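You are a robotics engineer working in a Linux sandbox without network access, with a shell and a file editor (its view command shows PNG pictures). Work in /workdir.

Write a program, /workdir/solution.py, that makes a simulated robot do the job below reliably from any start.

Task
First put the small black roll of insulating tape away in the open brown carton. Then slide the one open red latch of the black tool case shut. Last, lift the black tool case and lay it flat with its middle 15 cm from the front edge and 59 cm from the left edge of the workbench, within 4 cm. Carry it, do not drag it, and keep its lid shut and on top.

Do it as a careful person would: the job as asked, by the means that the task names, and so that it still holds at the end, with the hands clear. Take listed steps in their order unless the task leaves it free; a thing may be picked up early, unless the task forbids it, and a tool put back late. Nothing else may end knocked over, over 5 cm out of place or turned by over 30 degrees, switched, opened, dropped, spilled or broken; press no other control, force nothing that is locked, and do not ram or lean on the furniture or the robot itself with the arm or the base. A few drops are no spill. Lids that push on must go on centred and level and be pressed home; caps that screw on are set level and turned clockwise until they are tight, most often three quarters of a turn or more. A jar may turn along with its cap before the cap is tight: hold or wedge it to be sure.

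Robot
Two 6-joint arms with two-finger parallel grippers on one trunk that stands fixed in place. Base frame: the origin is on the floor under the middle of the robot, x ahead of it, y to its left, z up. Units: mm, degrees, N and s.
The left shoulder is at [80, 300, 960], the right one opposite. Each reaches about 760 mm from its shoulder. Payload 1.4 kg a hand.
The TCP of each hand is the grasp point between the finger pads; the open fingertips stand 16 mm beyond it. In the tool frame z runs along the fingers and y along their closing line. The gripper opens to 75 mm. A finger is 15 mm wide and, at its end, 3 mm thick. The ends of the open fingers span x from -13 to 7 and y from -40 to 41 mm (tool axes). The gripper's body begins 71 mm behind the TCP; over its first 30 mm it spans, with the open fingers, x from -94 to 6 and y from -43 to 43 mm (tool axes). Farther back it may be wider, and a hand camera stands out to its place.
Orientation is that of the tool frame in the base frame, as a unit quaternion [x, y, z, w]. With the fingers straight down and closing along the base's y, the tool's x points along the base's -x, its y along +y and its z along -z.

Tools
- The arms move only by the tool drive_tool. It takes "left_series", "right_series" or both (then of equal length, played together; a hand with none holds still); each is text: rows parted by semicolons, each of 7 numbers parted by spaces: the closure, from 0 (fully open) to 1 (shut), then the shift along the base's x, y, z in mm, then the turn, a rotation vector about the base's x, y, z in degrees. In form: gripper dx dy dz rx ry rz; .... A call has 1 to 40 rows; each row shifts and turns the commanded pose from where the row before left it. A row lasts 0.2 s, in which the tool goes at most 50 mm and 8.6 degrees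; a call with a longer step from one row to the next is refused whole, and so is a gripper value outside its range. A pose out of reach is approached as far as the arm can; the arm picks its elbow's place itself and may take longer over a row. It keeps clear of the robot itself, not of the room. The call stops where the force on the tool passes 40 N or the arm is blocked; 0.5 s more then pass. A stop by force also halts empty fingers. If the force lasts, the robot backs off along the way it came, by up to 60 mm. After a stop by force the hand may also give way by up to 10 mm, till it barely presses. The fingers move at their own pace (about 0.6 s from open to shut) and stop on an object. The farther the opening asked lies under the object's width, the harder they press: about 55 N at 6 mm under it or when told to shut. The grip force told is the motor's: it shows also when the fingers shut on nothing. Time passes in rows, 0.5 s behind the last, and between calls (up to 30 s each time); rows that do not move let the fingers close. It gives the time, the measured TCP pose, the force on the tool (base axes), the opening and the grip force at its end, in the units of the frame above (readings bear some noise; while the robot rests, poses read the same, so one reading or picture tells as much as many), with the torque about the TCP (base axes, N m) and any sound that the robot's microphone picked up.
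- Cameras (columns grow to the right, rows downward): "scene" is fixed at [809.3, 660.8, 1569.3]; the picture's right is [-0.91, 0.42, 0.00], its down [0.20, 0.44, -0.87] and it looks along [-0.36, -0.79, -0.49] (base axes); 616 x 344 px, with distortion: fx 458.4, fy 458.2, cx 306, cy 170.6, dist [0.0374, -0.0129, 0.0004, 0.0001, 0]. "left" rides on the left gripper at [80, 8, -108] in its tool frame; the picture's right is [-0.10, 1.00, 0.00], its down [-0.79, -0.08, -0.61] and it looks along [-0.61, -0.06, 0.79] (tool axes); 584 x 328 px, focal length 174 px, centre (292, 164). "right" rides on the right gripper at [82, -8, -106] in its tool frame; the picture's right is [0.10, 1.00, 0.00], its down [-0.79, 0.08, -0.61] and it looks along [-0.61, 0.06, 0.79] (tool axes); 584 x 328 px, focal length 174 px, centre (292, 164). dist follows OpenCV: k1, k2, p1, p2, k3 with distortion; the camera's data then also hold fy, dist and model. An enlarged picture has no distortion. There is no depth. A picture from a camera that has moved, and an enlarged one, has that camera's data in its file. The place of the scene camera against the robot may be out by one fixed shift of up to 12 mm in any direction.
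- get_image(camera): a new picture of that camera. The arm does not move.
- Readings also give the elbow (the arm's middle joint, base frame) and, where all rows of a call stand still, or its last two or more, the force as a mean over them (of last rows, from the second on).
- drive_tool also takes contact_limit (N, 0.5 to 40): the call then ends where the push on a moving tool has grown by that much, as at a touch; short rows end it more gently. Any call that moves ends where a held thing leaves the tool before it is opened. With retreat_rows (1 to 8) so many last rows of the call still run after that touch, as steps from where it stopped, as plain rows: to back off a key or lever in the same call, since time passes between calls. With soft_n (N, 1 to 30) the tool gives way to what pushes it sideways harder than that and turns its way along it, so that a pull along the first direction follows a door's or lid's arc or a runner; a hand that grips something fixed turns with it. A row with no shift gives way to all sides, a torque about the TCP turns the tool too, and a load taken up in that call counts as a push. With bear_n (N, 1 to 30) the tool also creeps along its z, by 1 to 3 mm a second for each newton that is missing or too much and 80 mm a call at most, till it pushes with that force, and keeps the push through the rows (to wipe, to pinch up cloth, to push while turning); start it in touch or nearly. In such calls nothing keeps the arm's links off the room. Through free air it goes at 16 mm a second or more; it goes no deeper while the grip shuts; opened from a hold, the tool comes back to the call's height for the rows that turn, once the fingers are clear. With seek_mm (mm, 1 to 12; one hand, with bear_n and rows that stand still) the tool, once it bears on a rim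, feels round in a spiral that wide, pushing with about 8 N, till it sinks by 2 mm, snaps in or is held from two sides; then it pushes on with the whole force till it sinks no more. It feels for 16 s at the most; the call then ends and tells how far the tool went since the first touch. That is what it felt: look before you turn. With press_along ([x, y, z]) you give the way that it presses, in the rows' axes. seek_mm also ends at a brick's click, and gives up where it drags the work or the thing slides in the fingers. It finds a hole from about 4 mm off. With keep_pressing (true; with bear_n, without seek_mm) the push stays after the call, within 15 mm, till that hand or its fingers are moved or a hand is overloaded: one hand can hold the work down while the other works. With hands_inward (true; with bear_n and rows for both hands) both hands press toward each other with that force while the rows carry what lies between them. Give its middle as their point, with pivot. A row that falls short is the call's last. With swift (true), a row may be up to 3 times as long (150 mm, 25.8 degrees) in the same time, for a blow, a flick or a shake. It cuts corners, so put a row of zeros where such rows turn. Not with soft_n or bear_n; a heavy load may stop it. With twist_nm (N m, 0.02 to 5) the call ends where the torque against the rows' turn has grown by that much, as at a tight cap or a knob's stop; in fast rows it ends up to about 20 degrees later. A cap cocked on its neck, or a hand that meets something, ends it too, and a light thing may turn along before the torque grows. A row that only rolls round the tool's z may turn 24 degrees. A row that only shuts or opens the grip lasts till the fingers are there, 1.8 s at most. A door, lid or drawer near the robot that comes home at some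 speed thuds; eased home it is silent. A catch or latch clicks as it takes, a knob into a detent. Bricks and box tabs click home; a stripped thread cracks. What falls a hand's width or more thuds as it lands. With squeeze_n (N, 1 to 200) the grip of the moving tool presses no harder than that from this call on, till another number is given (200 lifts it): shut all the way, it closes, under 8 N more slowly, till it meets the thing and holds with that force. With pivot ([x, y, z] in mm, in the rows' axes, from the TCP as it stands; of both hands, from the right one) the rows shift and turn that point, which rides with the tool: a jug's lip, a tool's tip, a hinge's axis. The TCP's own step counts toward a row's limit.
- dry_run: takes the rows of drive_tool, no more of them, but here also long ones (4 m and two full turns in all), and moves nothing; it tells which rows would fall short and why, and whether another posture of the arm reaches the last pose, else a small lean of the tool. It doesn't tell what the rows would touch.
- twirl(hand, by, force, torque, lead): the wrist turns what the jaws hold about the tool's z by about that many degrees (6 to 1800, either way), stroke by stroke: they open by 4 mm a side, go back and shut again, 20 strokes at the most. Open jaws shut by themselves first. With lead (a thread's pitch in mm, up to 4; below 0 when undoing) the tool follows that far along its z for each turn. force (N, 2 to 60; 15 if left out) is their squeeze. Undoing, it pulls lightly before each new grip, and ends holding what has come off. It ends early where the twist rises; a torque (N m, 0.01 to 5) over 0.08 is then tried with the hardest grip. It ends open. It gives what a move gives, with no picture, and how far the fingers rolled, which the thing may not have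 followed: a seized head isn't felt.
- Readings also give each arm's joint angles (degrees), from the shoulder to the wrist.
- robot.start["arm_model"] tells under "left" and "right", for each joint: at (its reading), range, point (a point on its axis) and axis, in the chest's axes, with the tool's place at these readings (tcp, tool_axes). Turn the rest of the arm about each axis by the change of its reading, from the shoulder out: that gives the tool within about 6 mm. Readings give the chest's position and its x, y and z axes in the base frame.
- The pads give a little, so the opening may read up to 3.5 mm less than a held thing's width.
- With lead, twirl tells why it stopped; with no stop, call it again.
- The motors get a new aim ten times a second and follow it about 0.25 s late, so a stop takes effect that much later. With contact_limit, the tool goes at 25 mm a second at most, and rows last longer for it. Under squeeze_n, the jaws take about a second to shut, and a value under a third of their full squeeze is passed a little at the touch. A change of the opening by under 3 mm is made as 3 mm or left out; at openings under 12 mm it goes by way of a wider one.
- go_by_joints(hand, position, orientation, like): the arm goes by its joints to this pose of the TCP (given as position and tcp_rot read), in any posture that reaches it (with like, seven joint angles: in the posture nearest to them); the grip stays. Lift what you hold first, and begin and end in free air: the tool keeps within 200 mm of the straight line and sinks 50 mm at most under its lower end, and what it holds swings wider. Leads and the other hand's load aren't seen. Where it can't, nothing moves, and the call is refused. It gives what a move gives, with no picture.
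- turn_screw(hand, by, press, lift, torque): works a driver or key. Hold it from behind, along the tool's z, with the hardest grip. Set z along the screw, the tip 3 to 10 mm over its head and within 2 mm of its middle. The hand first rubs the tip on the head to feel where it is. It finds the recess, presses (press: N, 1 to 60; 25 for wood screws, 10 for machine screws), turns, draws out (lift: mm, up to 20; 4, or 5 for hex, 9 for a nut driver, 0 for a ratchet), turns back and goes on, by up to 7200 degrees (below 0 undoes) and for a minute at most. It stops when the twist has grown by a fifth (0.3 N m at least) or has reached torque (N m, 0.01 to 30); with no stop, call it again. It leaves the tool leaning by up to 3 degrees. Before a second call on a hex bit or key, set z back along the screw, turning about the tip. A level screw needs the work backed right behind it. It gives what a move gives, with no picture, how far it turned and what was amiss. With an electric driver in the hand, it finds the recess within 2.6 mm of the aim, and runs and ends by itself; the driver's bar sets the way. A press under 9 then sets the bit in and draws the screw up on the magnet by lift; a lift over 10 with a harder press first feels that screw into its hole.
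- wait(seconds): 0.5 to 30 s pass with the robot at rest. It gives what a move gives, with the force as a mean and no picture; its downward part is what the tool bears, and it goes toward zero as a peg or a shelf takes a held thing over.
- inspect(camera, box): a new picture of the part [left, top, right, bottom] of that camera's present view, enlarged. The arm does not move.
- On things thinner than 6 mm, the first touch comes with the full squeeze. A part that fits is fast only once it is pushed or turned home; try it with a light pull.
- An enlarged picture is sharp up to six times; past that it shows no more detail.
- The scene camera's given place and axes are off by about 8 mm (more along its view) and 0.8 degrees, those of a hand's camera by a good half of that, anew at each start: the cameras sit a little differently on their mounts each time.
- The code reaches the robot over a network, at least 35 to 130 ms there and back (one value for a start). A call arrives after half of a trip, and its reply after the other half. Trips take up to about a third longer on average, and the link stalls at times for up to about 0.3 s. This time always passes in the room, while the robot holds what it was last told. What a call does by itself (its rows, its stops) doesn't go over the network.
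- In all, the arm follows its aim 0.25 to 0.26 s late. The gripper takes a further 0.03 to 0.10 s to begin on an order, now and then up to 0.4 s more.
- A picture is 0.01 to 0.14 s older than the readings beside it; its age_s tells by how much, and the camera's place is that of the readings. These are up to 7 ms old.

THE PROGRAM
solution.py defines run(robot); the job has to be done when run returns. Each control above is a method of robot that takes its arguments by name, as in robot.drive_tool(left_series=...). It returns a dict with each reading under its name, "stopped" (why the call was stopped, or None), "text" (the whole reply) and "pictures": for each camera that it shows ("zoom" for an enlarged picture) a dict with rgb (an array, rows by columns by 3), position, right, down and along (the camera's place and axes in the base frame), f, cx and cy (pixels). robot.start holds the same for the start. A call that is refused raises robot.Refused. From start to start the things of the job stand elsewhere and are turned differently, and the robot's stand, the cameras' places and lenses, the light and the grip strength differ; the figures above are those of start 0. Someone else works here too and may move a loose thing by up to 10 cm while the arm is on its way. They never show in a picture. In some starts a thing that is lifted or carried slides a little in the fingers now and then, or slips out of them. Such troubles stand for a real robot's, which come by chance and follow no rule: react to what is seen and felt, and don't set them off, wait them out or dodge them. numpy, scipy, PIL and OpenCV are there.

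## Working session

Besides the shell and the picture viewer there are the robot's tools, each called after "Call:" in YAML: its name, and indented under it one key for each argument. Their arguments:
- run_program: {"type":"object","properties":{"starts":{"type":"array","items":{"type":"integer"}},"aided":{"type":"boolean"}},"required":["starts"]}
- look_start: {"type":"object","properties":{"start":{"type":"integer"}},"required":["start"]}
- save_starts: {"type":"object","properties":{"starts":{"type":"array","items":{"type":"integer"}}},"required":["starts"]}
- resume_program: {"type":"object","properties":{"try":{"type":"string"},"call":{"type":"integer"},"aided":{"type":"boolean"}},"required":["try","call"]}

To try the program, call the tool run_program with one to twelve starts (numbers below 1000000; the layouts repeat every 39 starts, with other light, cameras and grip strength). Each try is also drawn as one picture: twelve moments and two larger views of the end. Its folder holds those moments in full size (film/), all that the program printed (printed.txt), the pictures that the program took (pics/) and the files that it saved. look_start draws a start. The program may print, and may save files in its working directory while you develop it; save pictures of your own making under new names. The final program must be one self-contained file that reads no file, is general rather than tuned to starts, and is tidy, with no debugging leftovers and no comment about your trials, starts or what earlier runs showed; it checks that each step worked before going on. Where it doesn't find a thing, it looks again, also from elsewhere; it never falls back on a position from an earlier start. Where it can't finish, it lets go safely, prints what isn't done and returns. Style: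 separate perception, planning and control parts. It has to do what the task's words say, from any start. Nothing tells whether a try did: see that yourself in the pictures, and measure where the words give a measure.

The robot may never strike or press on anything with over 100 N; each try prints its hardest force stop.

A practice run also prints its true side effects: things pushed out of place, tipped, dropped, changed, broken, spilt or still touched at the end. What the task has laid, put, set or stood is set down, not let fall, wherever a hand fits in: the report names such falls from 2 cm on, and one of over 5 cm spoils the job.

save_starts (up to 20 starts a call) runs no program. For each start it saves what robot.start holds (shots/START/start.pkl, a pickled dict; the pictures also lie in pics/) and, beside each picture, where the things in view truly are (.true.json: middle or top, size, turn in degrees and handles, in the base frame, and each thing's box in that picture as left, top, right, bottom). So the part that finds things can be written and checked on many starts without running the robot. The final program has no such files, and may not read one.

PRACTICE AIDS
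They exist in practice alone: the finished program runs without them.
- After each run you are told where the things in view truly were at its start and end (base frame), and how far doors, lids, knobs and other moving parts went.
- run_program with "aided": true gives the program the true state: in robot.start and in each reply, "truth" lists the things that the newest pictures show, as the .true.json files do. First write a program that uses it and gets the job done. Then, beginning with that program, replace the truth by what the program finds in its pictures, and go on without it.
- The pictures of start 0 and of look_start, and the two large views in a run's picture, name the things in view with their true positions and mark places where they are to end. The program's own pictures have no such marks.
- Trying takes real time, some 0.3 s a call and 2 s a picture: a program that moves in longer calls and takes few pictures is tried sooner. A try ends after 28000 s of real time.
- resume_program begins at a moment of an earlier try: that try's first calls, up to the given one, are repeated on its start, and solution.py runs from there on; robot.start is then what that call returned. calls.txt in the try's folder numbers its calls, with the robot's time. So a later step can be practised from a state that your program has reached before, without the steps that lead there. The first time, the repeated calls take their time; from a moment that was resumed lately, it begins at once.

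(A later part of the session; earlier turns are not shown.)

```bash
cd /workdir; ls; ls src dev; wc -l src/*; cat src/a_head.py src/b_engine.py
```

```text
dev
mont.py
pics
runs
shots
solution.py
src
start0
tab.py
dev:
base.py
fing.txt
kin.py
last.sh
lib.py
mk.sh
mo.py
t1.py
t10.py
t11.py
t12.py
t13.py
t14.py
t15.py
t16.py
t2.py
t3.py
t4.py
t5.py
t6.py
t7.py
t8.py
t9.py
util.py

src:
a_head.py
b_engine.py
c_shapes.py
e_plan.py
   72 src/a_head.py
  295 src/b_engine.py
  156 src/c_shapes.py
  152 src/e_plan.py
  675 total
"""Put the tape away in the carton, slide the open latch shut and carry the tool case to its place.

Units are mm, degrees, N and s. Places are in the robot's base frame unless a name says otherwise.
The parts are: geometry, perception, planning, control and the job itself.
"""
from dataclasses import dataclass, replace
from itertools import chain, product

import cv2
import numpy as np
from scipy.spatial.transform import Rotation

# ======================================================================================================
# Geometry
# ======================================================================================================
X, Y, Z = np.eye(3)


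def vec(*values):
    return np.array(values, float)


def unit(v):
    return v / np.maximum(np.linalg.norm(v, axis=-1, keepdims=True), 1e-9)


def turn(rotvec):
    """The rotation matrix (or matrices) of a rotation vector in degrees."""
    return Rotation.from_rotvec(np.radians(rotvec)).as_matrix()


def rotvec_of(matrix):
    return np.degrees(Rotation.from_matrix(matrix).as_rotvec())


def wrapped(angle):
    return (angle + 180) % 360 - 180


def bearing(v):
    return np.degrees(np.arctan2(v[1], v[0]))


def heading(angle):
    return vec(np.cos(np.radians(angle)), np.sin(np.radians(angle)), 0)


@dataclass(frozen=True)
class Pose:
    p: np.ndarray
    R: np.ndarray

    def apply(self, points):
        return np.asarray(points, float) @ self.R.T + self.p

    def local(self, points):
        return (np.asarray(points, float) - self.p) @ self.R

    def shifted(self, shift):
        return Pose(self.p + shift, self.R)

    def backed(self, distance):
        """The pose drawn back along its own z."""
        return self.shifted(-distance * self.R[:, 2])

    def __matmul__(self, other):
        return Pose(self.apply(other.p), self.R @ other.R)

    def inverse(self):
        return Pose(-self.p @ self.R, self.R.T)


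# ======================================================================================================
# Perception: pictures, and fitting a known shape to them
# ======================================================================================================
SPOT, STEP, LINE = 0, 1, 2      # how often a cue's direction goes round when its mark is turned once


def blurred(image, sigma):
    return cv2.GaussianBlur(image, (0, 0), sigma)


def saturated(field, knee):
    return field / (np.linalg.norm(field, axis=-1, keepdims=True) + knee)


def gradient(image, sigma=0.8):
    smooth = blurred(image, sigma)
    return np.dstack([cv2.Sobel(smooth, -1, 1, 0, scale=1 / 8), cv2.Sobel(smooth, -1, 0, 1, scale=1 / 8)])


def as_spots(image):
    return np.dstack([image, np.zeros_like(image)])


class View:
    """A picture with its camera. Its cues are fields of 2-vectors that marks of a shape are matched to."""

    def __init__(self, picture, pivot=None):
        self.rgb = np.asarray(picture["rgb"], np.float32)
        self.camera = Pose(vec(*picture["position"]),
                           np.array([picture["right"], picture["down"], picture["along"]], float).T)
        self.focal = vec(picture["f"], picture.get("fy") or picture["f"])
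        self.centre = vec(picture["cx"], picture["cy"])
        self.radial = vec(*picture["dist"][:2]) if picture.get("dist") is not None else np.zeros(2)
        self.pivot = self.camera.p if pivot is None else pivot      # its errors of direction turn about this
        self.size = vec(*self.rgb.shape[1::-1])
        self.clear = np.ones(self.rgb.shape[:2], np.float32)
        self.light = np.log(self.rgb.mean(axis=2) + 12)
        self.fields = {}

    def project(self, points):
        local = self.camera.local(points)
        flat = local[..., :2] / np.maximum(local[..., 2:], 1)
        if self.radial.any():
            r2 = np.minimum((flat ** 2).sum(axis=-1, keepdims=True), 1)
            flat = flat * (1 + r2 * (self.radial[0] + r2 * self.radial[1]))
        return flat * self.focal + self.centre

    def on_level(self, pixel, height):
        ray = self.camera.R @ np.append((pixel - self.centre) / self.focal, 1)
        return self.camera.p + ray * (height - self.camera.p[2]) / ray[2]

    def pixels_per_mm(self, point):
        return self.focal[0] / max(self.camera.local(point)[2], 60)

    def hide(self, solids):
        """Leave out what lies behind these convex sets of points."""
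        for points in solids:
            points = points[self.camera.local(points)[:, 2] > 5]
            if len(points) > 2:
                cv2.fillConvexPoly(self.clear, cv2.convexHull(self.project(points).astype(np.int32)), 0)
        self.clear = cv2.erode(self.clear, np.ones((7, 7)))
        self.fields.clear()

    def read(self, image, pixels):
        grid = pixels.reshape(-1, pixels.shape[-2], 2).astype(np.float32)
        return cv2.remap(image, grid, None, cv2.INTER_LINEAR).reshape(pixels.shape[:-1] + image.shape[2:])

    def field(self, cue, blur):
        key = cue, round(2 * np.log2(blur)) if blur > 0.7 else None
        if key not in self.fields:
            if key[1] is None:
                self.fields[key] = (cue.measure(self) * self.clear[..., None]).astype(np.float32)
            else:
                sigma, sharp = 2 ** (key[1] / 2), self.field(cue, 0)
                band = blurred(sharp, sigma) - blurred(sharp, 3 * sigma + 2)
                self.fields[key] = band * float(np.hypot(1.2, sigma / 1.2))
        return self.fields[key]

    def redness(self):
        r, g, b = np.moveaxis(self.rgb, 2, 0)
        return np.clip(((r - np.maximum(g, b)) / (r + 30) - 0.22) / 0.2, 0, 1)

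    def brownness(self):
        r, g, b = np.moveaxis(self.rgb, 2, 0)
        warm = np.clip(((r - b) / (r + 15) - 0.2) / 0.15, 0, 1)
        return warm * np.clip((g - b) / (np.abs(r - b) + 1) / 0.15 - 1.5, 0, 1)


@dataclass(frozen=True)
class Cue:
    order: int
    measure: callable


def dark_lines(view):
    total = 0
    for sigma in (0.9, 1.8):
        smooth = blurred(view.light, sigma) * sigma ** 2
        xx, yy, xy = (cv2.Sobel(smooth, -1, *order, scale=1 / 4) for order in ((2, 0), (0, 2), (1, 1)))
        total = total + np.dstack([xx - yy, 2 * xy]) * (xx + yy > 0)[..., None]
    return saturated(total, 0.01 + np.median(np.abs(total[total != 0])))


def any_edges(view):
    field = 0
    for channel in np.moveaxis(np.log(view.rgb + 20), 2, 0):
        gx, gy = np.moveaxis(gradient(channel), 2, 0)
        field = field + np.dstack([gx * gx - gy * gy, 2 * gx * gy]) / 3
    return saturated(field, 0.03 ** 2)


def white_print(view):
    ground = cv2.medianBlur(view.rgb.mean(axis=2).astype(np.uint8), 21)
    return as_spots(np.clip((np.log((view.rgb.min(axis=2) + 12) / (ground + 12.0)) - 0.1) / 0.3, 0, 1))


DARK_LINE = Cue(LINE, dark_lines)
EDGE = Cue(LINE, any_edges)
WHITE = Cue(SPOT, white_print)
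RED = Cue(SPOT, lambda view: as_spots(view.redness()))
TO_LIGHT = Cue(STEP, lambda view: saturated(gradient(view.light), 0.06))
TO_RED = Cue(STEP, lambda view: saturated(gradient(view.redness()), 0.1))
TO_BROWN = Cue(STEP, lambda view: saturated(gradient(view.brownness()), 0.1))


@dataclass(frozen=True)
class Marks:
    """Points of a shape, in its own frame, at which a cue is expected to run along the tangents."""
    cue: Cue
    points: np.ndarray
    tangents: np.ndarray
    weight: float = 1.0

    def where(self, keep):
        return replace(self, points=self.points[keep], tangents=self.tangents[keep])

    def rising_to(self, side, eye):
        """For a step cue: the same marks, with the cue's value higher on that side of them."""
        sense = np.sign((np.cross(side, self.tangents) * (eye - self.points)).sum(axis=1, keepdims=True))
        return replace(self, tangents=self.tangents * sense)


def marks_along(cue, corners, spacing, weight=1.0):
    corners = np.array(corners, float)
    run = np.append(0, np.cumsum(np.linalg.norm(np.diff(corners, axis=0), axis=1)))
    count = max(1, round(run[-1] / spacing))
    at = (np.arange(count) + 0.5) * run[-1] / count
    points = np.stack([np.interp(at, run, column) for column in corners.T], axis=1)
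    return Marks(cue, points, unit(np.diff(corners, axis=0))[np.searchsorted(run, at) - 1], weight)


def joined(marks):
    """One set of marks for each cue and weight."""
    groups = {}
    for m in marks:
        if len(m.points):
            groups.setdefault((m.cue, m.weight), []).append(m)
    return [Marks(cue, np.vstack([m.points for m in ms]), np.vstack([m.tangents for m in ms]), weight)
            for (cue, weight), ms in groups.items()]


@dataclass(frozen=True)
class Sighting:
    """A level thing as a camera finds it: x, y, z, yaw, and the rotation vector of the camera's error."""
    values: np.ndarray
    match: float = 0.0

    @property
    def p(self):
        return self.values[:3]

    @property
    def yaw(self):
        return self.values[3]

    @property
    def lean(self):
        return self.values[4:]

    @property
    def pose(self):
        return Pose(self.p, turn(Z * self.yaw))


def sighting(p, yaw=0.0, lean=(0, 0, 0)):
    return Sighting(vec(*p, yaw, *lean))


class Fit:
    """Fits a shape to one view. A shape is a function from the eye's place in its frame to its marks."""

    def __init__(self, view, shape, guess, spread):
        self.view, self.shape = view, shape
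        self.mean, self.spread = guess.values, np.maximum(spread, 1e-3)
        self.scale = view.pixels_per_mm(guess.p) * max(0.4, unit(view.camera.p - guess.p)[2])
        self.marks = self.marks_at(self.mean)

    def placed(self, values):
        lean = turn(values[:, 4:])
        shift = np.einsum("hij,hj->hi", lean, values[:, :3] - self.view.pivot) + self.view.pivot
        return shift, lean @ turn(values[:, 3:4] * Z)

    def marks_at(self, values):
        """The marks as seen with these values; those that come out short in the picture count less."""
        pose = self.seen_pose(values)
        marks = joined(self.shape(pose.local(self.view.camera.p)))
        lengths = [np.linalg.norm(self.view.project(pose.apply(m.points + m.tangents))
                                  - self.view.project(pose.apply(m.points)), axis=1) for m in marks]
        usual = np.percentile(np.concatenate(lengths), 75) + 1e-9
        return [replace(m, weight=m.weight * np.clip(length / usual, 0.05, 1)) for m, length in zip(marks, lengths)]

    def seen_pose(self, values):
        (p,), (R,) = self.placed(values[None])
        return Pose(p, R)

    def seen(self, marks, placed):
        """Pixels and unit normals (as complex numbers) of the marks, for many placings at once."""
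        shift, R = placed
        ends = np.vstack([marks.points, marks.points + marks.tangents]) @ R.transpose(0, 2, 1) + shift[:, None]
        pixels, ahead = np.split(self.view.project(ends), 2, axis=1)
        tangent = (ahead - pixels) @ np.array([1, 1j])
        return pixels, 1j * tangent / (np.abs(tangent) + 1e-9)

    def response(self, cue, pixels, normals, blur):
        field = self.view.read(self.view.field(cue, blur), pixels)
        wanted = normals ** cue.order
        return np.minimum(field[..., 0] * wanted.real + field[..., 1] * wanted.imag, 1)

    def scores(self, values, blur):
        placed = self.placed(values)
        total = sum(self.response(m.cue, *self.seen(m, placed), blur) @ m.weight for m in self.marks)
        doubt = (((values - self.mean) / self.spread) ** 2).sum(axis=1)
        return total / sum(m.weight.sum() for m in self.marks) - 0.002 * doubt

    def search(self, rng, tries, blur_mm, seeds=12):
        """The best of many random placings, each improved by ever smaller random steps."""
        values = self.mean + self.spread * rng.standard_normal((tries, 7))
        values[0] = self.mean
        values = values[np.argsort(-self.scores(values, blur_mm * self.scale))[:seeds]]
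        extent = max(np.linalg.norm(m.points, axis=1).max() for m in self.marks)
        lever = np.linalg.norm(self.mean[:3] - self.view.pivot) + extent
        for blur in blur_mm * 0.8 ** np.arange(8):
            step = np.minimum(self.spread / 2, blur * vec(0.7, 0.7, 0.5, 60 / extent, *[35 / lever] * 3))
            trials = values[:, None] + step * rng.standard_normal((len(values), 16, 7))
            trials[:, 0] = values
            scores = self.scores(trials.reshape(-1, 7), blur * self.scale).reshape(len(values), -1)
            values = trials[np.arange(len(values)), scores.argmax(axis=1)]
        order = np.argsort(-scores.max(axis=1))
        return list(zip(scores.max(axis=1)[order], values[order]))

    def refine(self, values, reaches=(7, 5, 4, 3, 2, 2)):
        """Least squares on the distances from the marks to their cues across them, within so many pixels."""
        self.marks = self.marks_at(values)
        for reach in reaches:
            offsets = np.linspace(-reach, reach, 4 * reach + 1)
            placed = self.placed(np.vstack([values, values + 0.01 * np.eye(7)]))
            matrix, right = np.diag(self.spread ** -2), (self.mean - values) / self.spread ** 2
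            for m in (m for m in self.marks if m.cue.order != SPOT):
                pixels, normals = self.seen(m, placed)
                across = np.stack([normals[0].real, normals[0].imag], axis=1)
                profile = self.response(m.cue, pixels[0] + offsets[:, None, None] * across, normals[0], 0)
                pull = np.maximum(profile, 0) ** 4 * np.exp(-(offsets[:, None] / reach) ** 2)
                miss = offsets @ pull / (pull.sum(axis=0) + 1e-9)
                trust = m.weight * np.maximum(profile.max(axis=0), 0) ** 2 / (1 + (2 * miss / reach) ** 2) / 2
                slopes = ((pixels[1:] - pixels[0]) * across).sum(axis=2) / 0.01
                matrix, right = matrix + (slopes * trust) @ slopes.T, right + slopes @ (trust * miss)
            values = values + np.linalg.solve(matrix, right)
        return Sighting(values, self.match(values))

    def match(self, values):
        """The mean response of the marks that are in sight; less where over half of them are not."""
        placed = self.placed(values[None])
        total = shown = whole = 0
        for m in self.marks:
            pixels, normals = self.seen(m, placed)
            total += self.response(m.cue, pixels, normals, 0.8)[0] @ m.weight
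            shown += self.view.read(self.view.clear, pixels)[0] @ m.weight
            whole += m.weight.sum()
        return float(total / max(shown, whole / 2) - 0.001 * (((values - self.mean) / self.spread) ** 2).sum())


def best_fits(view, shape, guesses, spread, tries=1500, blur_mm=10.0, keep=4):
    """Sightings of the shape near the guesses, the best first."""
    rng = np.random.default_rng(0)
    found = []
    for guess in guesses:
        fit = Fit(view, shape, guess, vec(*spread))
        found += [(score, values, fit) for score, values in fit.search(rng, tries, blur_mm)]
    distinct = []
    for _, values, fit in sorted(found, key=lambda item: -item[0]):
        if all(np.abs(values - other)[:4].max() > 1.5 * blur_mm for other, _ in distinct) and len(distinct) < keep:
            distinct.append((values, fit))
    return sorted((fit.refine(values) for values, fit in distinct), key=lambda s: -s.match)
```

```bash
cd /workdir; cat src/c_shapes.py src/e_plan.py
```

```text
# ======================================================================================================
# Perception: the shapes of the things
# ======================================================================================================
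# The tool case: origin at its middle, x from the handle to the hinge.
CASE_HALF = vec(140, 150, 38)
RIB_SPANS = ((-64, -30), (-15, 19), (34, 68), (83, 113))
RIB_HALF_LENGTH, RIB_CORNER, RIB_LINE_Z = 119.5, 9, 36.5
LATCH_TRAVEL, LATCH_HALF_LENGTH, LATCH_HALF_HEIGHT = 26, 14, 15


def latch_track(side):
    """Middle of the shut latch's face, the way it opens and the face's normal; side is 1 (left) or -1."""
    return vec(-118, 106 * side, 0), vec(0.5, 0.866 * side, 0), vec(-0.866, 0.5 * side, 0)


def rounded_rectangle(x_span, half_y, radius, z):
    centres = ((x_span[1] - radius, half_y - radius), (x_span[0] + radius, half_y - radius),
               (x_span[0] + radius, radius - half_y), (x_span[1] - radius, radius - half_y))
    corners = [vec(*centre, z) + radius * heading(90 * quarter + angle)
               for quarter, centre in enumerate(centres) for angle in (0, 30, 60, 90)]
    return corners + corners[:1]


def case_shape(eye):
    marks = [marks_along(WHITE, [(-45.5, -30, 38), (-45.5, 30, 38)], 6, 3.0)]
    for span in RIB_SPANS:
        outline = rounded_rectangle(span, RIB_HALF_LENGTH, RIB_CORNER, RIB_LINE_Z)
        long_sides, ends = marks_along(DARK_LINE, outline, 16), marks_along(DARK_LINE, outline, 5)
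        marks += [long_sides.where(np.abs(long_sides.points[:, 1]) < 108), ends.where(np.abs(ends.points[:, 1]) > 110)]
    for side in (1, -1):
        middle, way, normal = latch_track(side)
        if unit(eye - middle) @ normal > 0.1:
            track = np.array([middle - 10 * way, middle + (LATCH_TRAVEL + 10) * way])
            marks.append(marks_along(RED, track, 6, 2.0))
    return marks


# The gripper, in the tool frame. A finger is a wedge with a straight edge on the camera's side.
FULL_OPENING = 75.0


def finger_corners(side, opening):
    """The straight face's outer and inner edge and the slanted edge, each from the tip back."""
    edges = ([(6.2, 40.2, 16), (6.2, 45.2, -13), (6.2, 62.1, -51), (6.2, 62.1, -61.5)],
             [(6.2, 37.4, 16), (6.2, 43.1, -61.5)],
             [(6, 37.4, 15.5), (-5.5, 37.4, 15.5), (-49.4, 40.6, -30.3), (-80, 43, -61.5)])
    return [(np.array(edge) - Y * (FULL_OPENING - opening) / 2) * vec(1, side, 1) for edge in edges]


def fingers_shape(opening):
    def shape(_eye):
        lines = []
        for side, heel in ((1, -61.5), (-1, -68.2)):
            outer, inner, slanted = finger_corners(side, opening)
            lines += [outer, inner, slanted[:3], [(6.2, edge[-1, 1], heel) for edge in (outer, inner)]]
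        return [marks_along(EDGE, line, 3) for line in lines]
    return shape


def box_corners(low, high):
    return np.array(list(product(*zip(low, high))), float)


def gripper_solids(opening):
    """Convex parts of the gripper that hide things from its camera."""
    width = 25 + opening / 2
    fingers = [np.vstack(finger_corners(side, opening)) for side in (1, -1)]
    return fingers + [box_corners((-80, -width, -69), (6, -width + 60, -62)),
                      box_corners((-80, -45, -130), (0, 45, -72))]


# The carton: origin at the middle of its foot. Each panel is a corner and the two edges from it.
CARTON_HALF, CARTON_HEIGHT = vec(50, 55), 68


def carton_panels():
    (x, y), z = CARTON_HALF, CARTON_HEIGHT
    walls = [((-x, side * y, 0), (2 * x, 0, 0), (0, 0, z)) for side in (1, -1)]
    walls += [((side * x, -y, 0), (0, 2 * y, 0), (0, 0, z)) for side in (1, -1)]
    flaps = [((-x, y - 1, z), (2 * x, 0, 0), (0, 21, 66)), ((x - 1, -46, z), (0, 92, 0), (-4, 0, 37))]
    return np.array(walls + flaps + [((-x, -y, 0), (2 * x, 0, 0), (0, 2 * y, 0))], float)


def first_hit(panels, eye, points):
    """How far each ray from the eye goes until it meets a panel, as a share of the way to its point."""
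    rays = points - eye
    share = np.full(len(points), np.inf)
    for corner, a, b in panels:
        normal = np.cross(a, b)
        t = (corner - eye) @ normal / (rays @ normal + 1e-9)
        at = eye + t[:, None] * rays - corner
        inside = (np.abs(at @ a / (a @ a) - 0.5) < 0.5) & (np.abs(at @ b / (b @ b) - 0.5) < 0.5) & (t > 0)
        share = np.where(inside, np.minimum(share, t), share)
    return share


def carton_shape(eye):
    panels = carton_panels()
    lines = {}
    for corner, a, b in panels[:-1]:
        ring = [corner, corner + a, corner + a + b, corner + b, corner]
        lines.update({tuple(np.round((p + q) / 8)): (p, q) for p, q in zip(ring, ring[1:])})
    (edges,) = joined([marks_along(EDGE, line, 8) for line in lines.values()])
    edges = edges.where((1 - first_hit(panels, eye, edges.points)) * np.linalg.norm(eye) < 5)
    aside = unit(np.cross(edges.tangents, eye - edges.points))
    ahead, behind = (np.isfinite(first_hit(panels, eye, edges.points + 3 * sign * aside)) for sign in (1, -1))
    outline = replace(edges, cue=TO_BROWN).rising_to(aside * np.where(ahead, 1, -1)[:, None], eye)
    return [outline.where(ahead != behind), replace(edges, weight=0.6).where(ahead & behind)]


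def brown_patches(view, height):
    """Places of the carton-sized brown patches, taken at that height; the largest first."""
    mask = cv2.morphologyEx(((view.brownness() > 0.5) & (view.clear > 0)).astype(np.uint8), cv2.MORPH_OPEN, np.ones((3, 3)))
    _, _, stats, centres = cv2.connectedComponentsWithStats(mask)
    patches = []
    for area, centre in zip(stats[1:, cv2.CC_STAT_AREA], centres[1:]):
        place = view.on_level(centre, height)
        size = np.sqrt(area) / view.pixels_per_mm(place)
        if view.camera.local(place)[2] > 0 and 45 < size < 260:
            patches.append((size, place))
    return [place for _, place in sorted(patches, key=lambda patch: -patch[0])]


# The tape: origin at its middle.
TAPE_RADIUS, HOLE_RADIUS, TAPE_HALF_HEIGHT = 24, 14.5, 8


def tape_shape(eye):
    near = bearing(eye)
    wide = np.degrees(np.arccos(TAPE_RADIUS / max(np.hypot(*eye[:2]), TAPE_RADIUS + 5)))

    def arc(radius, z, low, high, sense):
        corners = [radius * heading(near + angle) + z * Z for angle in np.linspace(low, high, 25)]
        marks = marks_along(TO_LIGHT, corners, 4)
        return marks.rising_to(sense * marks.points * vec(1, 1, 0), eye)

    marks = [arc(TAPE_RADIUS, -TAPE_HALF_HEIGHT, -wide, wide, 1), arc(TAPE_RADIUS, TAPE_HALF_HEIGHT, -wide, wide, -1),
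             arc(HOLE_RADIUS, TAPE_HALF_HEIGHT, 60, 300, 1),
             replace(arc(TAPE_RADIUS, TAPE_HALF_HEIGHT, wide, 360 - wide, 1), cue=EDGE, weight=0.3)]
    for angle in (near - wide, near + wide):
        side = TAPE_RADIUS * heading(angle)
        upright = marks_along(TO_LIGHT, [side - TAPE_HALF_HEIGHT * Z, side + TAPE_HALF_HEIGHT * Z], 3)
        marks.append(upright.rising_to(side, eye))
    return marks


# The workbench: origin at the front left corner of its top. A light band runs round its dark mat.
BAND_WIDTH = 4


def bench_corner_shape(eye):
    front = marks_along(TO_LIGHT, [(BAND_WIDTH, -10, 0), (BAND_WIDTH, -250, 0)], 5)
    left = marks_along(TO_LIGHT, [(10, -BAND_WIDTH, 0), (160, -BAND_WIDTH, 0)], 3)
    return [front.rising_to(-X, eye), left.rising_to(Y, eye)]


# ======================================================================================================
# Planning: what the arm reaches, and what it would touch
# ======================================================================================================
BENCH_HEIGHT = 900
JOINT_MARGINS = vec(5, 5, 20, 5, 6, 3)      # kept from the ends of the ranges, shoulder to wrist
JOINT_STIFFNESS = vec(80, 80, 80, 12, 12, 12)       # N m per radian


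def pointing(azimuth, tilt, roll=0.0):
    """Fingers leaning forward from straight down toward the azimuth; at roll 0 they close level."""
    return turn(Z * azimuth) @ turn(-Y * tilt) @ np.diag([-1.0, 1, -1]) @ turn(Z * roll)


class Arm:
    def __init__(self, start, side):
        model = start["arm_model"][side]
        chest = Pose(vec(*start["chest position"]), np.array(start["chest axes"], float).T)
        self.used = [i for i, axis in enumerate(model["axis"]) if np.any(axis)]
        self.rest, ranges, points, axes = (np.array(model[key], float)[self.used]
                                           for key in ("at", "range", "point", "axis"))
        self.low, self.high = ranges[:, 0] + JOINT_MARGINS, ranges[:, 1] - JOINT_MARGINS
        self.points, self.axes = chest.apply(points), unit(axes) @ chest.R.T
        tool_axes = Rotation.from_matrix(np.array(model["tool_axes"], float).T).as_matrix()
        self.tool = chest @ Pose(vec(*model["tcp"]), tool_axes)

    def azimuth_to(self, point):
        return bearing(point - self.points[0])

    def chain(self, joints):
        """The tool's pose, and a point and the axis of each joint."""
        link, points, axes = Pose(np.zeros(3), np.eye(3)), [], []
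        for point, axis, R in zip(self.points, self.axes, turn(self.axes * (joints - self.rest)[:, None])):
            points.append(link.apply(point))
            axes.append(link.R @ axis)
            link = link @ Pose(point - R @ point, R)
        return link @ self.tool, np.array(points), np.array(axes)

    def pose(self, joints):
        return self.chain(joints)[0]

    def nearest(self, pose, seed=None):
        """The joints that come nearest to the pose, and what they miss it by."""
        joints = vec(0, 30, 80, 30, 90, 0) if seed is None else seed
        for _ in range(30):
            tool, points, axes = self.chain(joints)
            error = np.append(pose.p - tool.p, 200 * np.radians(rotvec_of(pose.R @ tool.R.T)))
            slopes = np.hstack([np.cross(axes, tool.p - points), 200 * axes])
            step = np.degrees(np.linalg.solve(slopes @ slopes.T + 20 * np.eye(6), slopes @ error))
            before, joints = joints, np.clip(joints + step / max(1, np.abs(step).max() / 30), self.low, self.high)
            if np.abs(joints - before).max() < 0.02:
                break
        return joints, np.linalg.norm(error)

    def solve(self, pose, seed=None):
        joints, miss = self.nearest(pose, seed)
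        return joints if miss < 0.5 else None

    def bearing_aim(self, pose, seed, weight, at):
        """The aim under which the soft joints come to rest at the pose while a weight hangs at that point."""
        joints, _ = self.nearest(pose, seed)
        _, points, axes = self.chain(joints)
        torques = np.cross(axes, at - points) @ (Z * weight) / 1000
        return self.pose(joints + np.degrees(torques / JOINT_STIFFNESS))


def beads(corners, spacing, radius):
    points = np.vstack([marks_along(None, corners, spacing).points, corners])
    return np.column_stack([points, np.full(len(points), radius)])


def hand_spheres(opening):
    """Spheres (x, y, z, radius) that cover the hand, in the tool frame."""
    spheres = [beads([(-44, 0, -100), (-44, 0, -170)], 20, 32), beads([(-15, -8, -122), (80, -8, -122)], 8, 8),
               [(86, -8, -115, 22)]]
    for side in (1, -1):
        outer, _, slanted = finger_corners(side, opening)
        heel = outer[-1, 1]
        spheres += [beads(outer, 6, 0.5), beads(slanted + Y * side * 2, 6, 1.5),
                    beads([(6, heel, -66), (-40, heel, -66), slanted[-1]], 8, 4),
                    beads([outer[0] - X * 6, (-40, heel, -55)], 8, 2)]
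    for x in (0, -28, -58, -87):
        spheres += [beads([(x, -37, z), (x, 37, z)], 8, 7) for z in (-77, -94)]
    return np.vstack(spheres)


def block(pose, low, high):
    """A box that spans from low to high in the frame of the pose."""
    low, high = vec(*low), vec(*high)
    return Pose(pose.apply((low + high) / 2), pose.R), (high - low) / 2


def case_blocks(case):
    return [block(case, (-97, -150, -38), CASE_HALF), block(case, (-141, -105, -38), (-97, 105, 30))]


def carton_blocks(carton):
    blocks = [block(carton, (*-CARTON_HALF, 0), (*CARTON_HALF, 10))]
    for corner, a, b in carton_panels()[:-1]:
        frame = carton @ Pose(corner, np.column_stack([unit(a), unit(b), unit(np.cross(a, b))]))
        blocks.append(block(frame, (0, 0, -2), (np.linalg.norm(a), np.linalg.norm(b), 2)))
    return blocks


class Room:
    """Boxes that the arm has to keep off."""

    def __init__(self, arm, blocks):
        self.arm = arm
        self.centres, self.axes = (np.array([getattr(pose, part) for pose, _ in blocks]) for part in "pR")
        self.halves = np.array([half for _, half in blocks])

    def gap(self, spheres):
        beyond = np.abs((spheres[None, :, :3] - self.centres[:, None]) @ self.axes) - self.halves[:, None]
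        distance = np.linalg.norm(np.maximum(beyond, 0), axis=2) + np.minimum(beyond.max(axis=2), 0)
        return (distance - spheres[:, 3]).min()

    def hand_gap(self, pose, hand):
        return self.gap(np.column_stack([pose.apply(hand[:, :3]), hand[:, 3]]))

    def arm_gap(self, joints, hand):
        tool, points, axes = self.arm.chain(joints)
        links = [points[4] + 15 * unit(points[4] - points[5]), *np.linspace(points[2], points[3], 7)]
        return min(self.hand_gap(tool, hand), self.gap(np.column_stack([links, np.full(len(links), 42)])))

    def passable(self, path, hand, margin):
        """Whether the path keeps the margin; near its ends it need keep no more than they do."""
        places = np.array([self.arm.pose(joints).p for joints in path])
        needed = np.full(len(path), float(margin))
        for end in (0, -1):
            away = np.linalg.norm(places - places[end], axis=1)
            needed = np.minimum(needed, self.arm_gap(path[end], hand) - 4 + 0.2 * away)
        order = np.argsort(np.abs(np.arange(len(path)) - len(path) / 2))
        return all(self.arm_gap(path[i], hand) >= needed[i] for i in order)

    def route(self, start, goal, hand, margin=40):
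        """Joint steps from start to goal: straight if that is free, else by the shortest free detour."""
        def through(*stops):
            legs = [np.linspace(a, b, 2 + int(np.abs((b - a) * vec(1, 1, 1, 0.7, 0.5, 0.4)).max() / 2))[1:]
                    for a, b in zip(stops, stops[1:])]
            return np.vstack([stops[0], *legs])

        rng = np.random.default_rng(0)
        swerves = rng.standard_normal((400, 6)) * vec(10, 14, 14, 16, 10, 20) * np.linspace(0.3, 2, 400)[:, None]
        detours = np.clip(start + (goal - start) * rng.uniform(0, 1, (400, 1)) + swerves, self.arm.low, self.arm.high)
        for wanted in (margin, margin / 2):
            options = ([start, stop, goal] for stop in detours if self.arm_gap(stop, hand) > wanted)
            for stops in chain([[start, goal]], options):
                if self.passable(path := through(*stops), hand, wanted):
                    return path
        return None
```

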